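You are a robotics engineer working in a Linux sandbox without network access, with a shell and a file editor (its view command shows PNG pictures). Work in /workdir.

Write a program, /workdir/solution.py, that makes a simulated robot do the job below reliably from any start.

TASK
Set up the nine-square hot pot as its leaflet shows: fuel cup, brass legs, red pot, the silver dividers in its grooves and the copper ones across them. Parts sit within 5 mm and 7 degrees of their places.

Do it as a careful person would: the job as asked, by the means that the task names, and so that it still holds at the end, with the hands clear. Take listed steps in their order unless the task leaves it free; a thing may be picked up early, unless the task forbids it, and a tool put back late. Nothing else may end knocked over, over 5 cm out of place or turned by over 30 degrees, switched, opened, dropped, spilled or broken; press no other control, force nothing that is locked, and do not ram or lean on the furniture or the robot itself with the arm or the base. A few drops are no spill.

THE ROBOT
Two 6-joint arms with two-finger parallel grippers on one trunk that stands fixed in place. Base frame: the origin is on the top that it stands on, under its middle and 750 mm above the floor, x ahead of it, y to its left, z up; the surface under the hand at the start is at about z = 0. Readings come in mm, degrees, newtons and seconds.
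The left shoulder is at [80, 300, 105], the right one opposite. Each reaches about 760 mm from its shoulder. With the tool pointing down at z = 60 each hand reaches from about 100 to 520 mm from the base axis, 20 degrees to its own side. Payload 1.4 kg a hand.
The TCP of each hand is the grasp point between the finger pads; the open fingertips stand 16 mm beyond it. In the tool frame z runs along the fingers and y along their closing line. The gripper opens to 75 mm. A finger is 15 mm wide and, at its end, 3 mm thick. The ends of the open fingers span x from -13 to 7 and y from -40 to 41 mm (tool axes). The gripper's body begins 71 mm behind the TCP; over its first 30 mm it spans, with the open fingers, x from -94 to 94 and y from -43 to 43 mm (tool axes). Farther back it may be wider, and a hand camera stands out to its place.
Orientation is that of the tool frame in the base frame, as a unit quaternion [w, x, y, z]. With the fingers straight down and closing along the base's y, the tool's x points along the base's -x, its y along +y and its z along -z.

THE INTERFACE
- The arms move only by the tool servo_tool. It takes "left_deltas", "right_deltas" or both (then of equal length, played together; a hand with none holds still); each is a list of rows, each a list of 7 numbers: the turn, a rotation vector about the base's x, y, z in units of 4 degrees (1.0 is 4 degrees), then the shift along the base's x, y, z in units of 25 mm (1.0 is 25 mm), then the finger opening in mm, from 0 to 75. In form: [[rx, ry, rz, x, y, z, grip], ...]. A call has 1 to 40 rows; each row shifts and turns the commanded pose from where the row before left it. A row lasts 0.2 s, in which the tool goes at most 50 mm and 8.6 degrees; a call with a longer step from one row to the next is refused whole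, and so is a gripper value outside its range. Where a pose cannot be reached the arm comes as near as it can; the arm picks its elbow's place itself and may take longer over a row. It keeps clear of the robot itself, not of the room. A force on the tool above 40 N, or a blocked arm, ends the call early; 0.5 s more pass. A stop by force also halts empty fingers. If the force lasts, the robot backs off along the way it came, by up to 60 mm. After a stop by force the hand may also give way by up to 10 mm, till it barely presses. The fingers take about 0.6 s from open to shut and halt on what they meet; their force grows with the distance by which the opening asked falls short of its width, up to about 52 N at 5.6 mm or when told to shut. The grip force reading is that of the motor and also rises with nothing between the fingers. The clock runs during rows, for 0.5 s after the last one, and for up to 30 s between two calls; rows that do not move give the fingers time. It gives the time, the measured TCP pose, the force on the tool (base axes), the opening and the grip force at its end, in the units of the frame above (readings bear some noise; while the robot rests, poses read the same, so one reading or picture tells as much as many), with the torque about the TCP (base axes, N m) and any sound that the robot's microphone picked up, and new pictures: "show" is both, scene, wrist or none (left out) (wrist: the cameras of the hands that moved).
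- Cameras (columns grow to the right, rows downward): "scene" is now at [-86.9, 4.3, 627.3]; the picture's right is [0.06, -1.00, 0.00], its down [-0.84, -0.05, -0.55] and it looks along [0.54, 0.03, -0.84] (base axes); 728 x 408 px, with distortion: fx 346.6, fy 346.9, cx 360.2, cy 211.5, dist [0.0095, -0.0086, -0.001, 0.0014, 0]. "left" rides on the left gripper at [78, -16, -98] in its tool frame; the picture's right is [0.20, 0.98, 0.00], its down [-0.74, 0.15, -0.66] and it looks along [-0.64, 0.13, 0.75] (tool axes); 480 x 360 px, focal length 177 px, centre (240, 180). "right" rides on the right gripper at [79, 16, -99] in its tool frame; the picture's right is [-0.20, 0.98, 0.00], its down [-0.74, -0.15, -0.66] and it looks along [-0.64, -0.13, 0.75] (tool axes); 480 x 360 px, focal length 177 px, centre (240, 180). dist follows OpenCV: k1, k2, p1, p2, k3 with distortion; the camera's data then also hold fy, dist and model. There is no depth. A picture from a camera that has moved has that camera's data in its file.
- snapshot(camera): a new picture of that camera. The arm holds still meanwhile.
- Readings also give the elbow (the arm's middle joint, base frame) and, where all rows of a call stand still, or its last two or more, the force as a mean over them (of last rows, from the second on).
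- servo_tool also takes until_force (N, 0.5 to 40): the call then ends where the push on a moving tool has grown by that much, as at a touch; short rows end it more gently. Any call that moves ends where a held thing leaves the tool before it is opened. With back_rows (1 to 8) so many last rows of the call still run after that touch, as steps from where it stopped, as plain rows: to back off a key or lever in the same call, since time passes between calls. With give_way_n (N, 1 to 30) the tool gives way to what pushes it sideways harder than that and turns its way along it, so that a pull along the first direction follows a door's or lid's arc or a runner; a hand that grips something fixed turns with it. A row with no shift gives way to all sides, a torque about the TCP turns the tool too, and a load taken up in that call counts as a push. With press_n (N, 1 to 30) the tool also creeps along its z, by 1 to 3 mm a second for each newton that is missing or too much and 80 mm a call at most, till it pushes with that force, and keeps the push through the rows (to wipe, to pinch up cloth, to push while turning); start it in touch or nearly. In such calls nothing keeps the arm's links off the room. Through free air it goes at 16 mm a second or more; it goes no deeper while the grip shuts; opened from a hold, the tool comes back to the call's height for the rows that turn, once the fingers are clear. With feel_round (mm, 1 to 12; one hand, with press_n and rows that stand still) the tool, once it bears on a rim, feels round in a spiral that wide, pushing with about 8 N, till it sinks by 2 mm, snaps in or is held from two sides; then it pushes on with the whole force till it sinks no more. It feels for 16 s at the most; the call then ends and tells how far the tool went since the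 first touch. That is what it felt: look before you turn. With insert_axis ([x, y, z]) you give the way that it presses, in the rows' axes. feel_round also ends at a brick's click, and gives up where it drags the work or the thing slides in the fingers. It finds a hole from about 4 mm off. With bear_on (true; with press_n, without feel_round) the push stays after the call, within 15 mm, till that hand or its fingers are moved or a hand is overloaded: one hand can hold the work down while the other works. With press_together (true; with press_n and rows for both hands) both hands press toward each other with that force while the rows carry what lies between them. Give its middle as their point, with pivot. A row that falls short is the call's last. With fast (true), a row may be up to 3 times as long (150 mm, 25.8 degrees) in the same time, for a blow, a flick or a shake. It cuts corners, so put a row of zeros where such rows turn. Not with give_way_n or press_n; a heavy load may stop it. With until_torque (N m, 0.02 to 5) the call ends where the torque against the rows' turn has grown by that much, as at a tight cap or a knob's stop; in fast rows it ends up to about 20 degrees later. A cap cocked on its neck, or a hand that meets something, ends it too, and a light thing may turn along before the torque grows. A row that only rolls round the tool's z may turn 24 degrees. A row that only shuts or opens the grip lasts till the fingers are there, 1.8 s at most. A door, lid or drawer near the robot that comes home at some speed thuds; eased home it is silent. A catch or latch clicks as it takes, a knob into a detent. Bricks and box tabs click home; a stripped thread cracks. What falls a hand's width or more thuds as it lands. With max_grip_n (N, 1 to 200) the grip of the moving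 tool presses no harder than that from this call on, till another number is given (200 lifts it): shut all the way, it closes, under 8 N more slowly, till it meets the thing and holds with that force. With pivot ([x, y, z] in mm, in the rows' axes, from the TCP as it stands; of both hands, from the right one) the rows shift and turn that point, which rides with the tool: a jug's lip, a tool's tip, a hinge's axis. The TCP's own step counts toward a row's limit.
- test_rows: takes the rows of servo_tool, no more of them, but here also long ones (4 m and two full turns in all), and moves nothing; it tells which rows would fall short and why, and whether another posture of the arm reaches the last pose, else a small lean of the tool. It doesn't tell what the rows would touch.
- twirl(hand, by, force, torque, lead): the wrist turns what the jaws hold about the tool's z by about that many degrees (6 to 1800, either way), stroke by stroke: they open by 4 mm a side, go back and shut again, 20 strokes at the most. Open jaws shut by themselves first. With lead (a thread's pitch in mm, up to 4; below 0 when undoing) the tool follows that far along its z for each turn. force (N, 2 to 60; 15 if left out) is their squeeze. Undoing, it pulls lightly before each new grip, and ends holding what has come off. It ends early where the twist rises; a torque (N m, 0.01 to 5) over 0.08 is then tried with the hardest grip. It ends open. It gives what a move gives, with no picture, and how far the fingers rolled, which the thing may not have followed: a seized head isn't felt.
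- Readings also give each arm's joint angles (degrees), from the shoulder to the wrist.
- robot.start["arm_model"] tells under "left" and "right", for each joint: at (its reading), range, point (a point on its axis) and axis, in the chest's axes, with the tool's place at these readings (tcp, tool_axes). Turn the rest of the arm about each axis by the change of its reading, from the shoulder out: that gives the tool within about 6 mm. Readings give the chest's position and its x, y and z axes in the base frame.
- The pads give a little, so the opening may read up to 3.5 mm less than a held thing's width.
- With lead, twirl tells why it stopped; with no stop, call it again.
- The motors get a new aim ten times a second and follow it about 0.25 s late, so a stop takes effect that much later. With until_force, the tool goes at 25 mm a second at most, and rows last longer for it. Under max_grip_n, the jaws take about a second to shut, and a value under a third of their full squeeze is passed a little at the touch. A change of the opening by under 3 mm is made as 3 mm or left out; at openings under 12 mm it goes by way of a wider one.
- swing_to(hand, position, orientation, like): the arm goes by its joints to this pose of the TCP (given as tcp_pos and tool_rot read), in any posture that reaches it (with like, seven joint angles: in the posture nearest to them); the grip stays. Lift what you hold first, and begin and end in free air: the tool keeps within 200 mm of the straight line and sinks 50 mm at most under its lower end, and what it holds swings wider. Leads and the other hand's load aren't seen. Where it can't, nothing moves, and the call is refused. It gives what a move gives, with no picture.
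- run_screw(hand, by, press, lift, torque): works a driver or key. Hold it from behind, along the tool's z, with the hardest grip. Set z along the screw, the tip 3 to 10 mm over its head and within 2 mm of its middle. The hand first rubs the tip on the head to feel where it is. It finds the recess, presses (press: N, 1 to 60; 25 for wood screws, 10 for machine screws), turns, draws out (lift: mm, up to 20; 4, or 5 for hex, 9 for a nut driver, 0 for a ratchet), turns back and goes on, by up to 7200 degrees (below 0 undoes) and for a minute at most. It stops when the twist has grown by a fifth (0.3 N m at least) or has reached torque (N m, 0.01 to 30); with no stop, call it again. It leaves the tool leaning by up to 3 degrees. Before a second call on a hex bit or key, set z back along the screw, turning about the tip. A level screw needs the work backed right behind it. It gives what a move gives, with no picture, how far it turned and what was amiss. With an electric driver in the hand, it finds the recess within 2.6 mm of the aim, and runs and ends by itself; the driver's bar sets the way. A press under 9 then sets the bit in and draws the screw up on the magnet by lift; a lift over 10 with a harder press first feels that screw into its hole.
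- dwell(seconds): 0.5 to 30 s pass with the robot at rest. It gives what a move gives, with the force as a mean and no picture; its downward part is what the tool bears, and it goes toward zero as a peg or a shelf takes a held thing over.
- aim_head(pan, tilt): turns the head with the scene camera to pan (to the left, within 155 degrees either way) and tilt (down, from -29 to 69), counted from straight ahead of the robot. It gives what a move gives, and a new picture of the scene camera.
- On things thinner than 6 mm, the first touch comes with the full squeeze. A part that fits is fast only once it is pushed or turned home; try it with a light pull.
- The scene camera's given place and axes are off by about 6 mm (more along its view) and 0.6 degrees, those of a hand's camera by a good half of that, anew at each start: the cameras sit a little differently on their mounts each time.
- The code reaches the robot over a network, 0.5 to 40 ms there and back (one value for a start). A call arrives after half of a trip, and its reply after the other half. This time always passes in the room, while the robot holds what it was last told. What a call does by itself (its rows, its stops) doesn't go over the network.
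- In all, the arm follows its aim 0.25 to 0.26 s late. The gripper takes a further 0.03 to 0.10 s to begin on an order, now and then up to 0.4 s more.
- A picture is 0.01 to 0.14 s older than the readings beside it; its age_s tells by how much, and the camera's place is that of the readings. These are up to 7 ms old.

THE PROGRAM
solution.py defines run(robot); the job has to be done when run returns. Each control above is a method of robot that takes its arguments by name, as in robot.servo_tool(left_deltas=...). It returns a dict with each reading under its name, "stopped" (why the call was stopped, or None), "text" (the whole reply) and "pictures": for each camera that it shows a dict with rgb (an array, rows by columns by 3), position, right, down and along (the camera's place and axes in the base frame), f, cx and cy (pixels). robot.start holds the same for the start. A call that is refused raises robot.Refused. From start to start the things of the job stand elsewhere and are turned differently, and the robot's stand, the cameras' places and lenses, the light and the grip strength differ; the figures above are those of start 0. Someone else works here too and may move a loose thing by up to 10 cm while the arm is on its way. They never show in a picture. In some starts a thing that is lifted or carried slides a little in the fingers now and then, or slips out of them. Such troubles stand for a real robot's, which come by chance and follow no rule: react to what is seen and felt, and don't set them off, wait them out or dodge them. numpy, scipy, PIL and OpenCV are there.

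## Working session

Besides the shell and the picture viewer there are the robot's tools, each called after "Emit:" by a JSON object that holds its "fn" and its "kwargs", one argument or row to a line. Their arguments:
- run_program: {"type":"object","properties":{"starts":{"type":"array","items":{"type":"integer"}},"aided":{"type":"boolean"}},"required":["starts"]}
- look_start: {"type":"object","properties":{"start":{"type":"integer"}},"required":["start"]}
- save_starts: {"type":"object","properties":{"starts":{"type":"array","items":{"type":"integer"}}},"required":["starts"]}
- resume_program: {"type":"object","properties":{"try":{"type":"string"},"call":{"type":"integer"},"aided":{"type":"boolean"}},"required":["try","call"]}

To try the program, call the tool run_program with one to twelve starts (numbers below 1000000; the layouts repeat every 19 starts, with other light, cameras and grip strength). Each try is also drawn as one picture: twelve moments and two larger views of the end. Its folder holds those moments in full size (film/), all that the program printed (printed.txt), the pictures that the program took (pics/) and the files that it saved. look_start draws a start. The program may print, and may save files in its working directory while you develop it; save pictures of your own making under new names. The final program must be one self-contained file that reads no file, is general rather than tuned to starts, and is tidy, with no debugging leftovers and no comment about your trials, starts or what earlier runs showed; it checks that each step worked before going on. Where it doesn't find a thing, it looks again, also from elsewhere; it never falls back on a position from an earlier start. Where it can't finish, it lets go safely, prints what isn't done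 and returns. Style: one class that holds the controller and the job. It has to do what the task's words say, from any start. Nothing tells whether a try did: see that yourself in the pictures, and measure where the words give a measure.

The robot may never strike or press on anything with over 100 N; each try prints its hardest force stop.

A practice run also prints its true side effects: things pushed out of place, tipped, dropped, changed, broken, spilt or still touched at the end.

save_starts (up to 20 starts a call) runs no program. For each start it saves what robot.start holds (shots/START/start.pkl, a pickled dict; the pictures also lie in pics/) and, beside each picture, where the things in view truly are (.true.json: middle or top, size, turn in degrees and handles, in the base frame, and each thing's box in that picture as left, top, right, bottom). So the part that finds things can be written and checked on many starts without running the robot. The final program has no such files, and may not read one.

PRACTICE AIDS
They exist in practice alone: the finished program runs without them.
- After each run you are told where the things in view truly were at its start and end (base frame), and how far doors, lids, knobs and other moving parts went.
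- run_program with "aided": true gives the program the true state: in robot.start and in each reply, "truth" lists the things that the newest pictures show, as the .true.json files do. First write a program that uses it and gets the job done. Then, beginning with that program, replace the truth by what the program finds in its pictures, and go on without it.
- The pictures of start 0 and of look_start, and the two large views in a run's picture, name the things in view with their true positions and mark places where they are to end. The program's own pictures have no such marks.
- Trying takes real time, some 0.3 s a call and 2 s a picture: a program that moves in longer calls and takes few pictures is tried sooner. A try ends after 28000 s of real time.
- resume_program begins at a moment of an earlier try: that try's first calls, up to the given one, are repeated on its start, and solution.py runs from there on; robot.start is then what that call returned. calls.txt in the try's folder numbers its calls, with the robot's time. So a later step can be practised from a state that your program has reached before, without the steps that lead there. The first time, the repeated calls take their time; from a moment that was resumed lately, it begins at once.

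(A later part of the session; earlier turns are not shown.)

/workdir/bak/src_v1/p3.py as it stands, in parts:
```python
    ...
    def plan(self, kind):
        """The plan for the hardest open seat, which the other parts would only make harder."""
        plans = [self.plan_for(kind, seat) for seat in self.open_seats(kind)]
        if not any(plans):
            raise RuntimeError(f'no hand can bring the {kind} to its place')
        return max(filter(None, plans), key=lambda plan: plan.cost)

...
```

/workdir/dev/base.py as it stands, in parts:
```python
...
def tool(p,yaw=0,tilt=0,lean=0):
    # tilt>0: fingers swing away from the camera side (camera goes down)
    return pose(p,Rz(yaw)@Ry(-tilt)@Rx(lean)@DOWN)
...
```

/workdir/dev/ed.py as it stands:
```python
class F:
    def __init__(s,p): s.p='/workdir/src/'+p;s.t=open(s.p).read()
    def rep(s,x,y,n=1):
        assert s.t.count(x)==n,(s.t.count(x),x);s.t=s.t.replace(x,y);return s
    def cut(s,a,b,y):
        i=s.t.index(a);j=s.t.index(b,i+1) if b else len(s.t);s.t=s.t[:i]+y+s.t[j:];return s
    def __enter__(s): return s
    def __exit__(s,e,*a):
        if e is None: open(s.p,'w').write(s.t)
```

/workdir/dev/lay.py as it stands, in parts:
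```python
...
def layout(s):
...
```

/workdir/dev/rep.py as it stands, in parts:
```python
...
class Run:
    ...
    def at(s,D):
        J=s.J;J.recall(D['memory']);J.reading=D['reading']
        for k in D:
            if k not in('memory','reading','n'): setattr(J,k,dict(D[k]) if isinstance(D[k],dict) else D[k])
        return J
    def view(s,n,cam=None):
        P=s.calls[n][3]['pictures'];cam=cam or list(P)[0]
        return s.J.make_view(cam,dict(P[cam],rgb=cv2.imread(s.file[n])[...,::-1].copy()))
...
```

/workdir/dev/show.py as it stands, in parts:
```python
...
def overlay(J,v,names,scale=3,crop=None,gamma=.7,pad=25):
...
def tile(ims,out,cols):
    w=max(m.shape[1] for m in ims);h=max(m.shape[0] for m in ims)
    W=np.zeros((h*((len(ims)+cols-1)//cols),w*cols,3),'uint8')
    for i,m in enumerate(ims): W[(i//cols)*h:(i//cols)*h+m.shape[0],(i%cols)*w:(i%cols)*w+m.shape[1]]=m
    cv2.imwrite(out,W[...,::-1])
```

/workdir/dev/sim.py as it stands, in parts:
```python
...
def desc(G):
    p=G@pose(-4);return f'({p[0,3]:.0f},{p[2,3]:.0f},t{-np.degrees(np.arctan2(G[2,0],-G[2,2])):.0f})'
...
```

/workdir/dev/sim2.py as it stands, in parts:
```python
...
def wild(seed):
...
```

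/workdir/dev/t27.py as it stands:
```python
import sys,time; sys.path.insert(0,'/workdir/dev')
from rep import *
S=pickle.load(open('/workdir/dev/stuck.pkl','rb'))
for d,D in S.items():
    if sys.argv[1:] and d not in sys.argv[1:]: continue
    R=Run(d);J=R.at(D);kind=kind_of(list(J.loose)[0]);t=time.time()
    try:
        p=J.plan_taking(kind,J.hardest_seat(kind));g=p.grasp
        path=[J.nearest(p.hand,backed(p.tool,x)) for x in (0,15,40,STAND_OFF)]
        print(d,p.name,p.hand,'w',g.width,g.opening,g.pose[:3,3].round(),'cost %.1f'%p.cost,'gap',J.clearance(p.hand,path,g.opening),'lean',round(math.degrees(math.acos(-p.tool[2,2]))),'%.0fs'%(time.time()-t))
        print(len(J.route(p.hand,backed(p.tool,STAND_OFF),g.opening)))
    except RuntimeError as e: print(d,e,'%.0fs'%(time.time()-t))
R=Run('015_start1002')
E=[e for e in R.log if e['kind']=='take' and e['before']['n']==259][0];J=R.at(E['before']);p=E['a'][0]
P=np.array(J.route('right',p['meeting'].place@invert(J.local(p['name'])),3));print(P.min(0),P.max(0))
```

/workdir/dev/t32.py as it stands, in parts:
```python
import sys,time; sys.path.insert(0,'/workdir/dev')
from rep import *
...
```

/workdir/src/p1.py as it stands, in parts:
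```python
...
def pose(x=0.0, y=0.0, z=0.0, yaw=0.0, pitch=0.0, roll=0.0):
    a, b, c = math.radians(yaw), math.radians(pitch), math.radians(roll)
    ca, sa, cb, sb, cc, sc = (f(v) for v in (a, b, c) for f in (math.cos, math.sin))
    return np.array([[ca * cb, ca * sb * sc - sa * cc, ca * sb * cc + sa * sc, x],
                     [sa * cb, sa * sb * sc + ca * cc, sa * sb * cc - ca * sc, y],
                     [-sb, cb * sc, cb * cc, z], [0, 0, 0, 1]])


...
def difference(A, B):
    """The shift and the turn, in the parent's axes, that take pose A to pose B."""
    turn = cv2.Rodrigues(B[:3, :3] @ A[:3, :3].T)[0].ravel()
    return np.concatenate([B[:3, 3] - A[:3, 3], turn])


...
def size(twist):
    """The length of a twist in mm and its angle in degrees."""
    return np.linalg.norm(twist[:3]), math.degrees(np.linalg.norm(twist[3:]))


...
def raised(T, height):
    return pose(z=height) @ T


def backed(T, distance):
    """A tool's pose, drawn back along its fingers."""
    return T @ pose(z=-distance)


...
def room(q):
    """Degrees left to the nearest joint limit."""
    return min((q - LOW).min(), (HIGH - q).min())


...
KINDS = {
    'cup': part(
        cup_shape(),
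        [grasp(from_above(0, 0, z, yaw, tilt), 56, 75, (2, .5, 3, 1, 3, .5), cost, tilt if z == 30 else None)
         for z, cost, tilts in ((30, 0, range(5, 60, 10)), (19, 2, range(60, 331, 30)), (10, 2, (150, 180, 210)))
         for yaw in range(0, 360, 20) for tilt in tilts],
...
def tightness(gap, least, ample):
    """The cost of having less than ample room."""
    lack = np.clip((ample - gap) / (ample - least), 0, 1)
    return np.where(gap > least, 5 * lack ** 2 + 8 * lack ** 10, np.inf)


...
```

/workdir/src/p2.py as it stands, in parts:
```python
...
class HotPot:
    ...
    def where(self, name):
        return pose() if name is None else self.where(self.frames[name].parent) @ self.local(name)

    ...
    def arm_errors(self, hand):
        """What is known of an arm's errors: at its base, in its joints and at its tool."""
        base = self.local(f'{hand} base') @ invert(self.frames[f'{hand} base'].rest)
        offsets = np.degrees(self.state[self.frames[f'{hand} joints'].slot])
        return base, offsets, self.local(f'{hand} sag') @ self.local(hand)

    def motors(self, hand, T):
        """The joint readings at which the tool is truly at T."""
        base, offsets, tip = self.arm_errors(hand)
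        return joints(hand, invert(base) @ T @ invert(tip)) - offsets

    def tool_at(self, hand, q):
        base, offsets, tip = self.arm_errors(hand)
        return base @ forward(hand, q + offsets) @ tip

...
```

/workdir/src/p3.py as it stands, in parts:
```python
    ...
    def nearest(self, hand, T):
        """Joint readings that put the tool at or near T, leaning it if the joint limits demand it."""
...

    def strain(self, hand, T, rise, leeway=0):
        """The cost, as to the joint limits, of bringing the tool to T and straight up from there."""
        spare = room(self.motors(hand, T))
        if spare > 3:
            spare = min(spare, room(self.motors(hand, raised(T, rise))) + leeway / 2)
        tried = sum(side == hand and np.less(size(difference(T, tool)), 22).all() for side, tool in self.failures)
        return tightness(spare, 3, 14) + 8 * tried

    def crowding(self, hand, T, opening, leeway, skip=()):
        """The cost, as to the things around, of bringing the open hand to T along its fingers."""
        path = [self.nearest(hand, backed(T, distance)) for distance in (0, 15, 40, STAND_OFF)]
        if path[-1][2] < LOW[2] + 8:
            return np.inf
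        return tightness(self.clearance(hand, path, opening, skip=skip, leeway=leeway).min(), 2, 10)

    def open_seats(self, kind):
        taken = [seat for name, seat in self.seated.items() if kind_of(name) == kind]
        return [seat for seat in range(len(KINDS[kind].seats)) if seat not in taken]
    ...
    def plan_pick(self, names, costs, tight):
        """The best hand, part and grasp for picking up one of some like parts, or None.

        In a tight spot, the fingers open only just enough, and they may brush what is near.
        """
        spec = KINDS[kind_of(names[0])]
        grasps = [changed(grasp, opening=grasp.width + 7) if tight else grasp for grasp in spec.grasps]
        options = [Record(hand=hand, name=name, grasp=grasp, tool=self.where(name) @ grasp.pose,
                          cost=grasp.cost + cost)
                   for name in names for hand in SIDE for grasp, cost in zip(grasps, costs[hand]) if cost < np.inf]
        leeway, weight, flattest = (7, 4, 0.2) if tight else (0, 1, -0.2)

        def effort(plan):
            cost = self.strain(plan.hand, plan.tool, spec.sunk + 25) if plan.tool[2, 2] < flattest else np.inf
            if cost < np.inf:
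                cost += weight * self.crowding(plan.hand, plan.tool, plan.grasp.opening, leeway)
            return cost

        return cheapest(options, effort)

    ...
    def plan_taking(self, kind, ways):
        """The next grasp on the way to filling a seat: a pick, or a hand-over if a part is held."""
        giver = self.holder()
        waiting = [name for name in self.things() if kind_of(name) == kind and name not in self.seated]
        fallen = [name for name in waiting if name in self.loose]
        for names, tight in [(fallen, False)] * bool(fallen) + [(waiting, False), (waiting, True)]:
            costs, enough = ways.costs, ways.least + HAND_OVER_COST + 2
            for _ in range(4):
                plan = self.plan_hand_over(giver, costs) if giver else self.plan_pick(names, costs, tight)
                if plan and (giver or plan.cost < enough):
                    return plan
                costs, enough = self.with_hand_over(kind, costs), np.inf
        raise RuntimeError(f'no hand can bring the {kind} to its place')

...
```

```bash
cd /workdir && cat > /tmp/e.py <<'E'
import sys; sys.path.insert(0,'/workdir/dev')
from ed import F
with F('p3.py') as f:
    f.cut('''    def strain(self, hand, T, rise, leeway=0):''','''    def crowding(''','''    def strain(self, hand, T, rise, leeway=0):
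        """The cost, as to the joint limits, of bringing the tool to T and straight up from there.

        With leeway, the limits may make the tool lean a little.
        """
        spare = room(self.motors(hand, T))
        if spare > 3:
            spare = min(spare, room(self.motors(hand, raised(T, rise))))
        cost = tightness(spare, 3, 14)
        if leeway and -15 < spare <= 3:
            low, high = (max(size(difference(end, self.tool_at(hand, self.nearest(hand, end)))))
                         for end in (T, raised(T, rise)))
            cost = 13 + tightness(0.8 * leeway - max(2 * low, high), 0, 5)
        tried = sum(side == hand and np.less(size(difference(T, tool)), 22).all() for side, tool in self.failures)
        return cost + 8 * tried

''')
    f.rep('''            cost = self.strain(plan.hand, plan.tool, spec.sunk + 25) if plan.tool[2, 2] < flattest else np.inf
''','''            cost = self.strain(plan.hand, plan.tool, spec.sunk + 25, leeway) if plan.tool[2, 2] < flattest else np.inf
''')
E
python /tmp/e.py; cd dev; (timeout 570 python sim2.py "[21,20,2,40,59,78,97,116,135,39,58,77,96,115,134]" > /tmp/o1 2>&1 & timeout 570 python sim2.py "[1,19,22,5,41,60,79,43,62,81,24,38,57,76,98,100,119]" > /tmp/o2 2>&1; wait); cat /tmp/o1 /tmp/o2 | sed 's/no hand can bring the/NH/g; s/ to its place//g'
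```

```text
21/2 cup:l leg:r leg:r leg:l26>r>l [!NH leg] [!NH leg] (L2) [!NH leg] (L4) [!NH leg] (L6) [!NH leg] FAIL | gap 9 24s
20/1 cup:l~ leg:l leg:l29>r>l leg:r43>l29>r>l leg:r pot:l sil:l sil:l~ (L2) cop:r36>l23>r~ cop:r31>l18>r | gap 11 19s
2/2 cup:l leg:r leg:r~ leg:r leg:r~ pot:r sil:r~ sil:r cop:r cop:r | gap 14 18s
40/2 cup:l leg:r leg:r leg:r leg:r pot:r sil:r sil:r cop:r cop:r | gap 14 19s
59/2 cup:l leg:r leg:r leg:l26>r>l~ leg:r18 pot:l sil:r~~ sil:r24>l~ cop:r cop:r~ | gap 9 21s
78/2 cup:l leg:r leg:r leg:r leg:r pot:l sil:r sil:r~ cop:r~ cop:r | gap 12 18s
97/2 cup:l leg:r leg:r leg:l27>r>l leg:r19 pot:l sil:r sil:r25>l cop:r cop:r | gap 9 19s
116/2 cup:l leg:r leg:r leg:r leg:r pot:l sil:r sil:r cop:r cop:r | gap 14 18s
135/2 cup:l leg:r leg:r leg:l28>r>l leg:r18 pot:l sil:r sil:r35>l cop:r cop:r | gap 9 20s
39/1 cup:l~ leg:r~ leg:r leg:r~ leg:r pot:l sil:r sil:l cop:r35>l22>r cop:r~ | gap 9 17s
58/1 cup:l leg:r leg:r leg:r leg:r pot:l sil:r sil:l cop:r34>l21>r cop:r | gap 11 18s
77/1 cup:l leg:r leg:l leg:r leg:r pot:l sil:l sil:l cop:r34>l21>r cop:r | gap 10 20s
96/1 cup:l leg:l~ leg:r leg:r~ leg:r~ pot:l sil:l sil:l~ cop:r34>l22~>r~ cop:r | gap 11 21s
115/1 cup:l leg:r leg:r leg:r leg:r pot:l sil:r sil:l cop:r34>l21>r cop:r | gap 8 20s
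134/1 cup:l leg:l~ leg:l~~ leg:r43>l29>r>l leg:r~ pot:l sil:l~ sil:l (L2) cop:r36>l23>r~ cop:r31>l18>r | gap 11 22s
1/1 cup:l leg:r leg:l leg:r30>l36>r21>l36>r21 leg:r pot:l sil:l sil:l cop:r36>l23>r cop:r | gap 6 16s
19/0 cup:l leg:r leg:r leg:r28>l>r leg:r pot:l sil:r22>l sil:r22>l cop:r cop:r | gap 13 16s
22/3 cup:l leg:r leg:r leg:r leg:r pot:l sil:r43>l30>r16>l~ sil:r27>l~ cop:r cop:r | gap 9 22s
5/5 cup:l leg:l leg:r leg:r leg:r pot:l sil:l sil:l~ cop:r34>l22>r~ cop:r | gap 9 21s
41/3 cup:r leg:r leg:r leg:r leg:r pot:l sil:r26>l sil:r28>l cop:r cop:r | gap 7 19s
60/3 cup:l leg:r leg:r leg:r leg:r pot:l sil:r28>l sil:r34>l28>r15>l cop:r cop:r | gap 5 21s
79/3 cup:l leg:r leg:r leg:r leg:r pot:l sil:r sil:r31>l cop:r cop:r | gap 10 16s
43/5 cup:l leg:l leg:r leg:r leg:r pot:l sil:l sil:l cop:r34>l21>r cop:r | gap 9 20s
62/5 cup:l leg:l leg:r leg:r leg:r pot:l sil:l sil:l cop:r cop:r | gap 9 18s
81/5 cup:l leg:l leg:r leg:r leg:r pot:l sil:l sil:l cop:r cop:r | gap 8 18s
24/5 cup:l leg:l leg:r leg:r leg:r pot:l sil:l sil:l cop:r20 cop:r | gap 7 18s
38/0 cup:l leg:r leg:r leg:r leg:r pot:l sil:r22>l sil:r22>l cop:r cop:r | gap 9 19s
57/0 cup:l leg:r leg:r leg:r leg:r pot:l sil:r22>l sil:r22>l cop:r cop:r | gap 9 20s
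76/0 cup:l leg:r leg:r leg:r leg:r pot:l sil:r22>l sil:r22>l cop:r cop:r | gap 9 21s
98/3 cup:l leg:r leg:r leg:r leg:r pot:l sil:r26>l sil:r28>l cop:r cop:r | gap 11 19s
100/5 cup:l~ leg:l leg:r leg:r leg:r pot:l sil:l~ sil:l cop:r cop:r | gap 9 16s
119/5 cup:l leg:l leg:r leg:r leg:r pot:l sil:l sil:l cop:r35>l22>r cop:r | gap 10 19s
```

```bash
cd /workdir/dev && cat > t36.py <<'E'
from sim2 import *
J=wild(21);spec=KINDS['leg'];h='right'
print(J.arm_errors(h)[:2], lay.layout(2)['rack']@pose(-50,94.5,8)[:,3],lay.layout(2)['rack']@pose(42,94.5,8)[:,3])
for g in spec.grasps:
    T=J.where('leg 4')@g.pose
    if T[2,2]<-.95 and abs(J.motors(h,T)[5])<125:
        print(desc(g.pose),J.motors(h,T),J.motors(h,raised(T,39)),[np.round(size(difference(A,J.tool_at(h,J.nearest(h,A)))),1) for A in (T,raised(T,39))],J.nearest(h,backed(T,62))[2].round())
print([round(float((lay.layout(n)['rack']@pose(42,94.5,8))[0,3])) for n in range(19)])
E
python t36.py | cut -c1-200
```

```text
21/2 cup:l leg:r leg:r leg:l26>r>l [!no hand can bring the leg to its place] [!no hand can bring the leg to its place] (L2) [!no hand can bring the leg to its place] (L4) [!no hand can bring the leg t
(array([[ 1. , -0. , -0. , -3.6],
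       [ 0. ,  1. ,  0. ,  1.8],
       [ 0. , -0. ,  1. , -0.8],
       [ 0. ,  0. ,  0. ,  1. ]]), array([ 0.6, -0.2,  0.5, -1.5,  0.4, -1.5])) [ 498.4 -174.4    8.     1. ] [ 504.8 -266.2    8.     1. ]
(0,58,t-15) [-5.  55.2 41.9 87.8 74.7 79.2] [ -5.   63.   17.7 104.2  74.7  79.2] [array([0. , 2.3]), array([ 0. , 13.2])] 59.0
(0,58,t-10) [-3.4 53.7 43.2 86.6 79.5 81. ] [ -3.4  60.2  21.6 101.7  79.5  81. ] [array([0. , 1.1]), array([ 0. , 12.7])] 60.0
(0,58,t-5) [-1.8 52.4 44.3 85.8 84.4 82.8] [ -1.8  58.4  23.8 100.2  84.4  82.8] [array([0. , 0.3]), array([ 0. , 12.4])] 61.0
(0,58,t0) [-0.1 51.4 45.1 85.1 89.3 84.5] [-0.1 57.1 25.4 99.3 89.3 84.5] [array([0., 0.]), array([ 0. , 12.2])] 62.0
(0,58,t5) [ 1.7 50.7 45.7 84.8 94.3 86.3] [ 1.7 56.1 26.4 98.6 94.3 86.3] [array([0., 0.]), array([ 0. , 12.1])] 63.0
(0,58,t10) [ 3.5 50.2 46.2 84.6 99.2 88. ] [ 3.4 55.5 27.2 98.3 99.2 88. ] [array([0., 0.]), array([ 0. , 12.2])] 64.0
(0,58,t15) [  5.3  50.1  46.4  84.8 104.2  89.8] [  5.3  55.3  27.6  98.3 104.2  89.8] [array([0., 0.]), array([ 0. , 12.4])] 65.0
(0,58,t-15) [ 14.6  52.1  47.3  84.2 104.  -80.5] [ 14.6  55.5  31.9  96.2 104.  -80.5] [array([0., 0.]), array([ 0. , 10.7])] 62.0
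(0,58,t-10) [ 13.   51.2  47.5  84.   99.1 -82.3] [ 13.   55.   31.5  96.2  99.1 -82.3] [array([0., 0.]), array([ 0. , 10.7])] 63.0
(0,58,t-5) [ 11.3  50.6  47.4  84.   94.2 -84. ] [ 11.3  54.7  30.8  96.5  94.2 -84.1] [array([0., 0.]), array([ 0., 11.])] 63.0
(0,58,t0) [  9.6  50.2  47.2  84.2  89.2 -85.8] [  9.6  54.7  29.8  97.1  89.2 -85.8] [array([0., 0.]), array([ 0. , 11.6])] 64.0
(0,58,t5) [  7.8  50.1  46.7  84.7  84.2 -87.6] [  7.8  55.   28.5  98.   84.2 -87.6] [array([0., 0.]), array([ 0. , 12.5])] 64.0
(0,58,t10) [  6.   50.3  46.   85.5  79.2 -89.4] [  6.   55.7  26.8  99.3  79.2 -89.4] [array([0., 0.]), array([ 0. , 12.9])] 65.0
(0,58,t15) [  4.2  50.8  45.1  86.5  74.3 -91.3] [  4.2  56.9  24.4 101.   74.3 -91.3] [array([0., 1.]), array([ 0. , 13.4])] 66.0
(0,46,t-15) [-5.  54.7 45.5 84.6 74.7 79.2] [-5.  58.2 30.  96.7 74.7 79.2] [array([0., 0.]), array([ 0. , 11.2])] 60.0
(0,46,t-10) [-3.4 53.2 46.8 83.5 79.5 81. ] [-3.4 56.5 31.6 95.4 79.5 81. ] [array([0., 0.]), array([0. , 9.9])] 61.0
(0,46,t-5) [-1.8 51.9 47.9 82.6 84.4 82.8] [-1.8 55.2 32.9 94.4 84.4 82.8] [array([0., 0.]), array([0. , 8.9])] 62.0
(0,46,t0) [-0.1 50.9 48.7 82.  89.3 84.6] [-0.1 54.1 33.9 93.7 89.3 84.5] [array([0., 0.]), array([0. , 8.2])] 63.0
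(0,46,t5) [ 1.7 50.2 49.4 81.6 94.3 86.3] [ 1.7 53.3 34.6 93.2 94.3 86.3] [array([0., 0.]), array([0. , 7.7])] 64.0
(0,46,t10) [ 3.5 49.8 49.8 81.5 99.2 88.1] [ 3.5 52.8 35.2 93.1 99.2 88. ] [array([0., 0.]), array([0. , 7.6])] 65.0
(0,46,t15) [  5.3  49.6  49.9  81.6 104.2  89.9] [  5.3  52.6  35.4  93.1 104.2  89.8] [array([0., 0.]), array([0. , 7.6])] 66.0
(0,46,t-15) [ 14.6  51.9  50.5  81.3 104.  -80.5] [ 14.6  53.8  38.   91.8 104.  -80.5] [array([0., 0.]), array([0. , 6.3])] 63.0
(0,46,t-10) [ 13.   50.9  50.7  81.   99.1 -82.3] [ 13.   53.1  37.8  91.8  99.1 -82.3] [array([0., 0.]), array([0. , 6.3])] 64.0
(0,46,t-5) [ 11.4  50.2  50.8  81.   94.2 -84. ] [ 11.3  52.6  37.4  91.9  94.2 -84.1] [array([0., 0.]), array([0. , 6.4])] 64.0
(0,46,t0) [  9.6  49.8  50.6  81.2  89.2 -85.8] [  9.6  52.4  36.8  92.3  89.2 -85.8] [array([0., 0.]), array([0. , 6.8])] 65.0
(0,46,t5) [  7.8  49.7  50.2  81.6  84.2 -87.5] [  7.8  52.5  36.   93.   84.2 -87.6] [array([0., 0.]), array([0. , 7.5])] 65.0
(0,46,t10) [  6.   49.8  49.6  82.3  79.2 -89.4] [  6.   53.   34.9  93.9  79.2 -89.4] [array([0., 0.]), array([0. , 8.4])] 66.0
(0,46,t15) [  4.2  50.3  48.8  83.3  74.3 -91.3] [  4.2  53.7  33.5  95.2  74.3 -91.3] [array([0., 0.]), array([0. , 9.7])] 67.0
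(26,64,t0) [-3.2 53.5 39.9 88.3 89.3 81.5] [ -3.2  62.6  13.3 105.8  89.3  81.4] [array([0. , 2.8]), array([ 0. , 12.6])] 59.0
(26,64,t15) [  2.1  50.6  44.1  85.7 104.2  86.6] [  2.1  58.4  20.  102.  104.2  86.6] [array([0. , 0.2]), array([ 0. , 12.1])] 63.0
(26,64,t-15) [-8.  59.4 32.6 93.6 74.9 76.1] [ -8.   64.9  13.3 107.5  74.9  76.1] [array([0. , 8.1]), array([ 0. , 14.2])] 55.0
(26,64,t0) [  6.5  50.3  45.6  85.7  89.2 -88.9] [  6.4  56.1  25.7  99.8  89.2 -89. ] [array([0. , 0.2]), array([ 0. , 12.9])] 64.0
(26,64,t15) [  1.1  52.6  40.5  90.1  74.4 -94.5] [  1.   62.   13.3 108.   74.4 -94.6] [array([0. , 4.6]), array([ 0. , 14.7])] 65.0
(26,64,t-15) [ 11.5  50.8  48.3  83.7 104.2 -83.7] [ 11.5  54.2  33.   95.6 104.2 -83.8] [array([0., 0.]), array([ 0. , 10.1])] 63.0
(-16,64,t0) [ 1.9 51.1 44.4 86.3 89.3 86.5] [  1.8  58.   22.  101.6  89.3  86.4] [array([0. , 0.8]), array([ 0. , 12.8])] 63.0
(-16,64,t15) [  7.2  50.6  44.   87.1 104.2  91.8] [  7.2  58.8  19.2 103.7 104.2  91.8] [array([0. , 1.6]), array([ 0. , 13.5])] 65.0
(-16,64,t-15) [-3.1 53.9 42.9 87.6 74.6 81.1] [ -3.1  60.8  20.5 103.   74.6  81.1] [array([0. , 2.1]), array([ 0. , 13.5])] 60.0
(-16,64,t0) [ 11.5  50.9  44.4  86.2  89.2 -83.9] [ 11.5  57.8  22.3 101.5  89.2 -83.9] [array([0. , 0.7]), array([ 0. , 12.8])] 63.0
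(-16,64,t15) [  6.2  50.7  43.8  87.3  74.2 -89.3] [  6.1  59.2  18.5 104.2  74.2 -89.3] [array([0. , 1.8]), array([ 0. , 13.6])] 65.0
(-16,64,t-15) [ 16.5  53.6  43.2  87.3 104.  -78.5] [ 16.5  60.1  21.7 102.3 104.  -78.6] [array([0. , 1.8]), array([ 0. , 13.4])] 61.0
[488, 404, 505, 421, 438, 448, 365, 378, 393, 460, 380, 476, 448, 410, 392, 470, 406, 391, 474]
```

```bash
cd /workdir && cat > /tmp/e.py <<'E'
import sys; sys.path.insert(0,'/workdir/dev')
from ed import F
with F('p3.py') as f:
    f.rep('''        leeway, weight, flattest = (7, 4, 0.2) if tight else (0, 1, -0.2)
''','''        leeway, weight, flattest, rise = (7, 3, 0.2, spec.sunk + 3) if tight else (0, 1, -0.2, spec.sunk + 25)
''')
    f.rep('''plan.tool, spec.sunk + 25, leeway) if''','''plan.tool, rise, leeway) if''')
    f.rep('''        In a tight spot, the fingers open only just enough, and they may brush what is near.
''','''        In a tight spot, the fingers open only just enough, and they may lean or brush what is near.
''')
E
python /tmp/e.py; cd dev; sed -i 's/J.hardest_seat(kind))/max((J.ways_to_fill(kind,s) for s in J.open_seats(kind)),key=lambda w:(w.least<np.inf,w.leeway,w.least)))/' t27.py; python t27.py | head -12;  (nohup python sim2.py "[21]+list(range(200,390,2))" > /tmp/o1 2>&1 & nohup python sim2.py "range(201,390,2)" > /tmp/o2 2>&1 &) ; sleep 2
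```

```text
015_start1002 silver 2 right w 52 59 [-52. -19.  26.] cost 49.1 gap [-3.7  0.6  6.6 28.1] lean 12 10s
30
015_start1003 leg 1 left w 7 14 [25.  0. 60.] cost 35.3 gap [-0.5  1.7  1.2  9.2] lean 52 4s
38
015_start1005 no hand can bring the leg to its place 7s
015_start1006 silver 2 right w 52 59 [-52. -19.  26.] cost 28.0 gap [-1.9  3.   8.2 29.8] lean 12 8s
22
[  1.  -33.9  87.9  17.4  65.8 -80.6] [ 43.5  17.6 138.   85.5  78.8 -68.2]
```

```bash
cd /workdir && grep -A75 -m1 "hunt copper 2" runs/021_start1011/trace.txt | grep -E "guess|copper 2|found" | head -14 | cut -c1-140;  grep -A75 -m1 "hunt silver 1" runs/021_start1009/trace.txt | grep -E "guess|silver 1|found" | head -14| cut -c1-140; cat > dev/t37.py <<'E'
import sys; sys.path.insert(0,'/workdir/dev')
from rep import *
ims=[]
for d,name in (('021_start1011','copper 2'),('021_start1009','silver 1')):
    R=Run(d);i=[k for k,e in enumerate(R.log) if e['kind']=='hunt'][0];j=[k for k,e in enumerate(R.log) if e['kind']=='find' and k>i][0]
    F=[f for f in R.log[i:j] if f['kind']=='fit' and f['name']==name][-3:]
    for f in F:
        J=R.at(f['after']);v=R.view(f['pic']);ims.append(overlay(J,v,[name],2,(90,0,410,240)))
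tile(ims,'/workdir/dev/a.png',3)
E
python dev/t37.py
```

```text
#335 t=618 hunt copper 2
     guess [ 307. -189.   33.] [-0.0, -0.64, 0.77]
     guess [ 306. -189.   34.] [-0.02, -0.59, 0.81]
     #338 r copper 2  share 0.67 surprise 1.12 evidence 10.56 moved [-0.4 -0.8  1. ] [-0.8  1.   0.4]
     guess [ 306. -200.   34.] [0.0, 0.57, 0.82]
     #340 r copper 2  share 0.70 surprise 1.68 evidence 11.05 moved [1.4 0.9 0. ] [ 1.4 -1.7 -0. ]
     guess [ 306. -190.   36.] [-0.05, -0.58, 0.81]
     #342 r copper 2  share 0.81 surprise 2.38 evidence 16.09 moved [-0.5  1.3  0.2] [-1.8  2.  -0.7]
!! found copper 2 at [ 306. -188.   36.] tilt 38 true [320.0, -207.0, 34.0] tilt 6  cpu 93
#351 t=754 lose copper 2
#354 t=763 hunt copper 2
     guess [ 328. -190.   31.] [0.0, 0.99, -0.15]
     guess [ 231. -189.   26.] [0.04, -0.99, 0.13]
     #357 r copper 2  share 0.87 surprise 1.71 evidence 6.26 moved [ 1.1 -0.3 -0.3] [-0.7  0.  -1.9]
#241 t=447 hunt silver 1
     guess [ 359. -252.   24.] [0.01, -1.0, 0.01]
     guess [ 343. -245.   46.] [-0.02, -1.0, -0.06]
     #244 r silver 1  share 0.82 surprise 1.15 evidence 27.94 moved [-0.2  0.4 -1.4] [-0.  -1.4 -0.3]
     guess [ 342. -237.   49.] [0.01, -1.0, 0.01]
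     #246 r silver 1  share 0.81 surprise 1.65 evidence 17.12 moved [-0.4  0.7  0. ] [1.9 0.6 0.5]
     guess [ 343. -245.   47.] [-0.05, -1.0, -0.04]
     #248 r silver 1  share 0.80 surprise 2.27 evidence 19.55 moved [-1.7  1.1 -0.7] [-1.9 -1.6 -0.3]
!! found silver 1 at [ 341. -244.   47.] tilt 91 true [350.0, -235.0, 34.0] tilt 0  cpu 93
#250 t=552 take <silver 1 right>
     #252 r silver 1  share 0.73 surprise 4.00 evidence 11.20 moved [-0.6  0.4  1.8] [0.3 1.  0. ]
     #256 r silver 1  share 0.72 surprise 2.92 evidence 11.35 moved [-0.1  0.   0.5] [-0.1  0.2  0. ]
#262 t=595 lose silver 1
#262 ! take: the silver 1 is not between the fingers
```

View /workdir/dev/a.png

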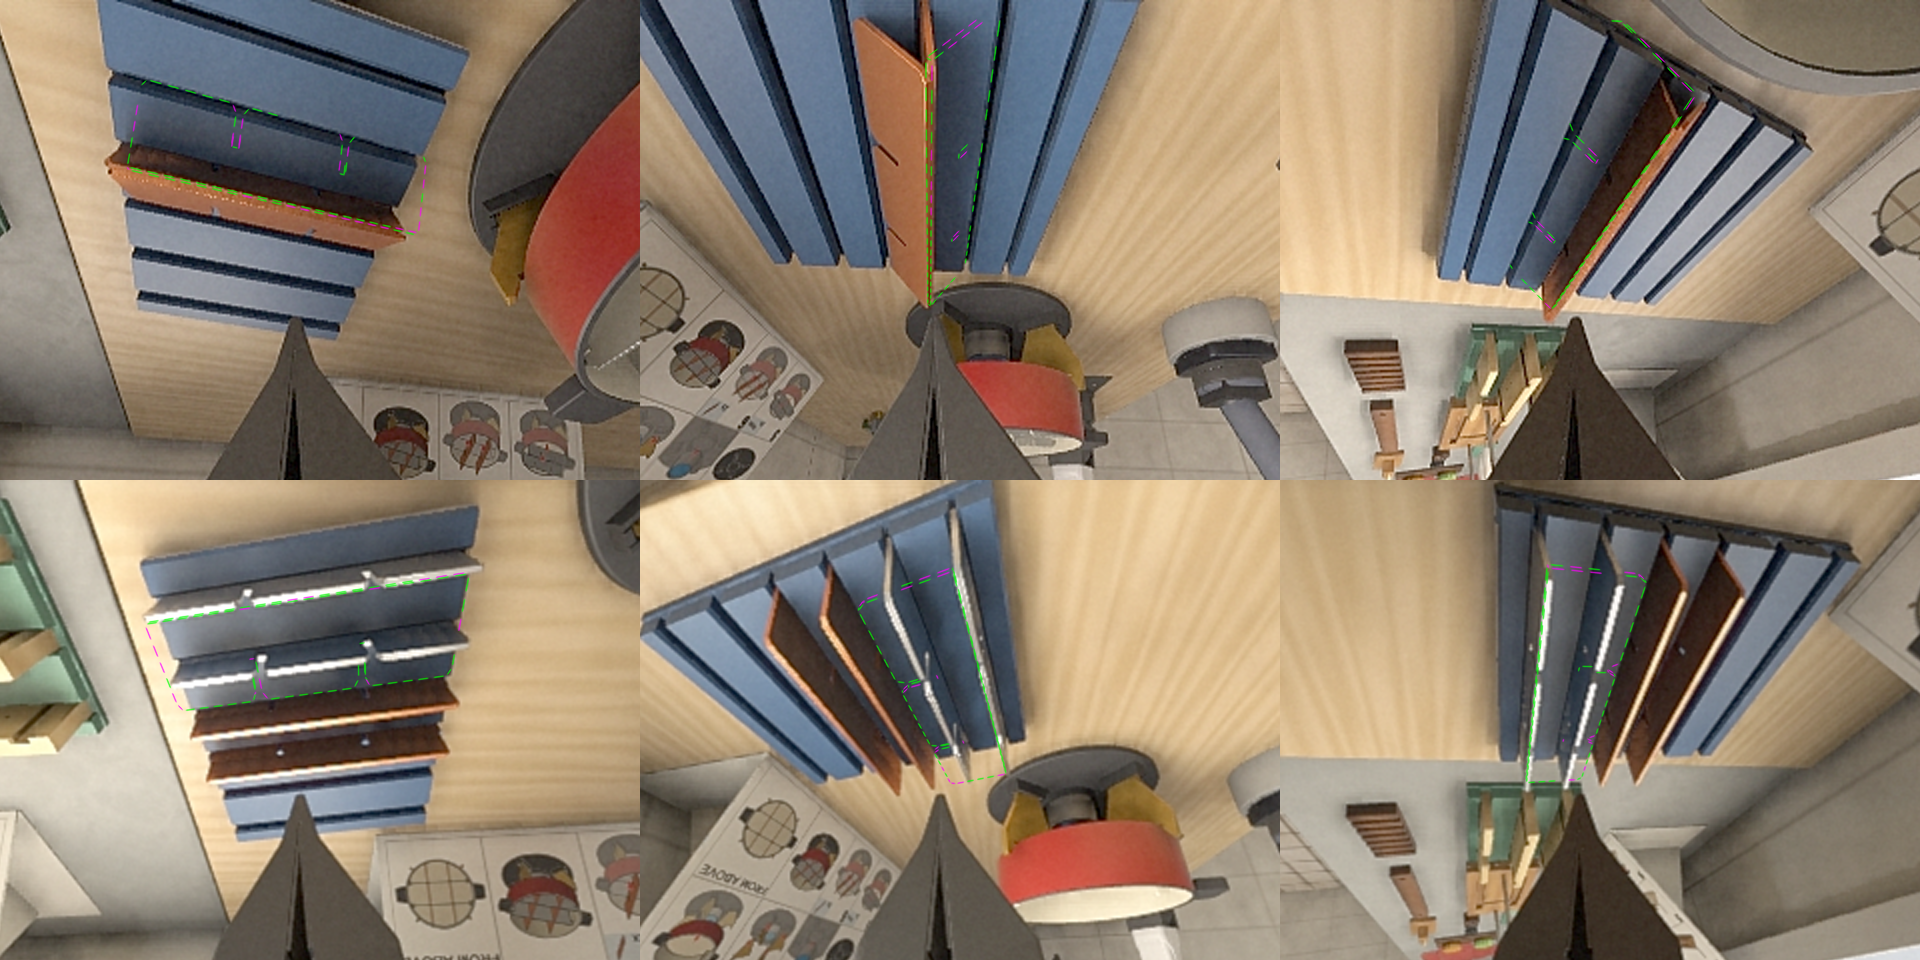

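```bash
cd /workdir; ls; wc -l src/*.py; ps aux | grep sim2 | head; tail -n 5 /tmp/o1 /tmp/o2; grep -E "FAIL|\[!|\[cr" /tmp/o1 /tmp/o2 | head -40
```

```text
bak
dev
pics
runs
shots
solution.py
src
start0
  662 src/p1.py
  343 src/p2.py
  915 src/p3.py
 1920 total
agent     8046  0.0  0.0   4320  2628 ?        S    23:44   0:00 grep sim2
==> /tmp/o1 <==
21/2 cup:l leg:r leg:r leg:l26>r>l leg:r19 pot:r sil:r sil:r cop:r cop:r | gap 6 20s
200/10 cup:l leg:r leg:l leg:r leg:r pot:l sil:r sil:r22>l cop:r cop:r | gap 11 20s

==> /tmp/o2 <==
201/11 cup:l leg:r leg:r leg:r leg:r pot:l sil:r22>l sil:r22>l cop:r cop:r | gap 11 19s
203/13 cup:l leg:r leg:r leg:r leg:r pot:l sil:r sil:r cop:r cop:r | gap 10 18s
```

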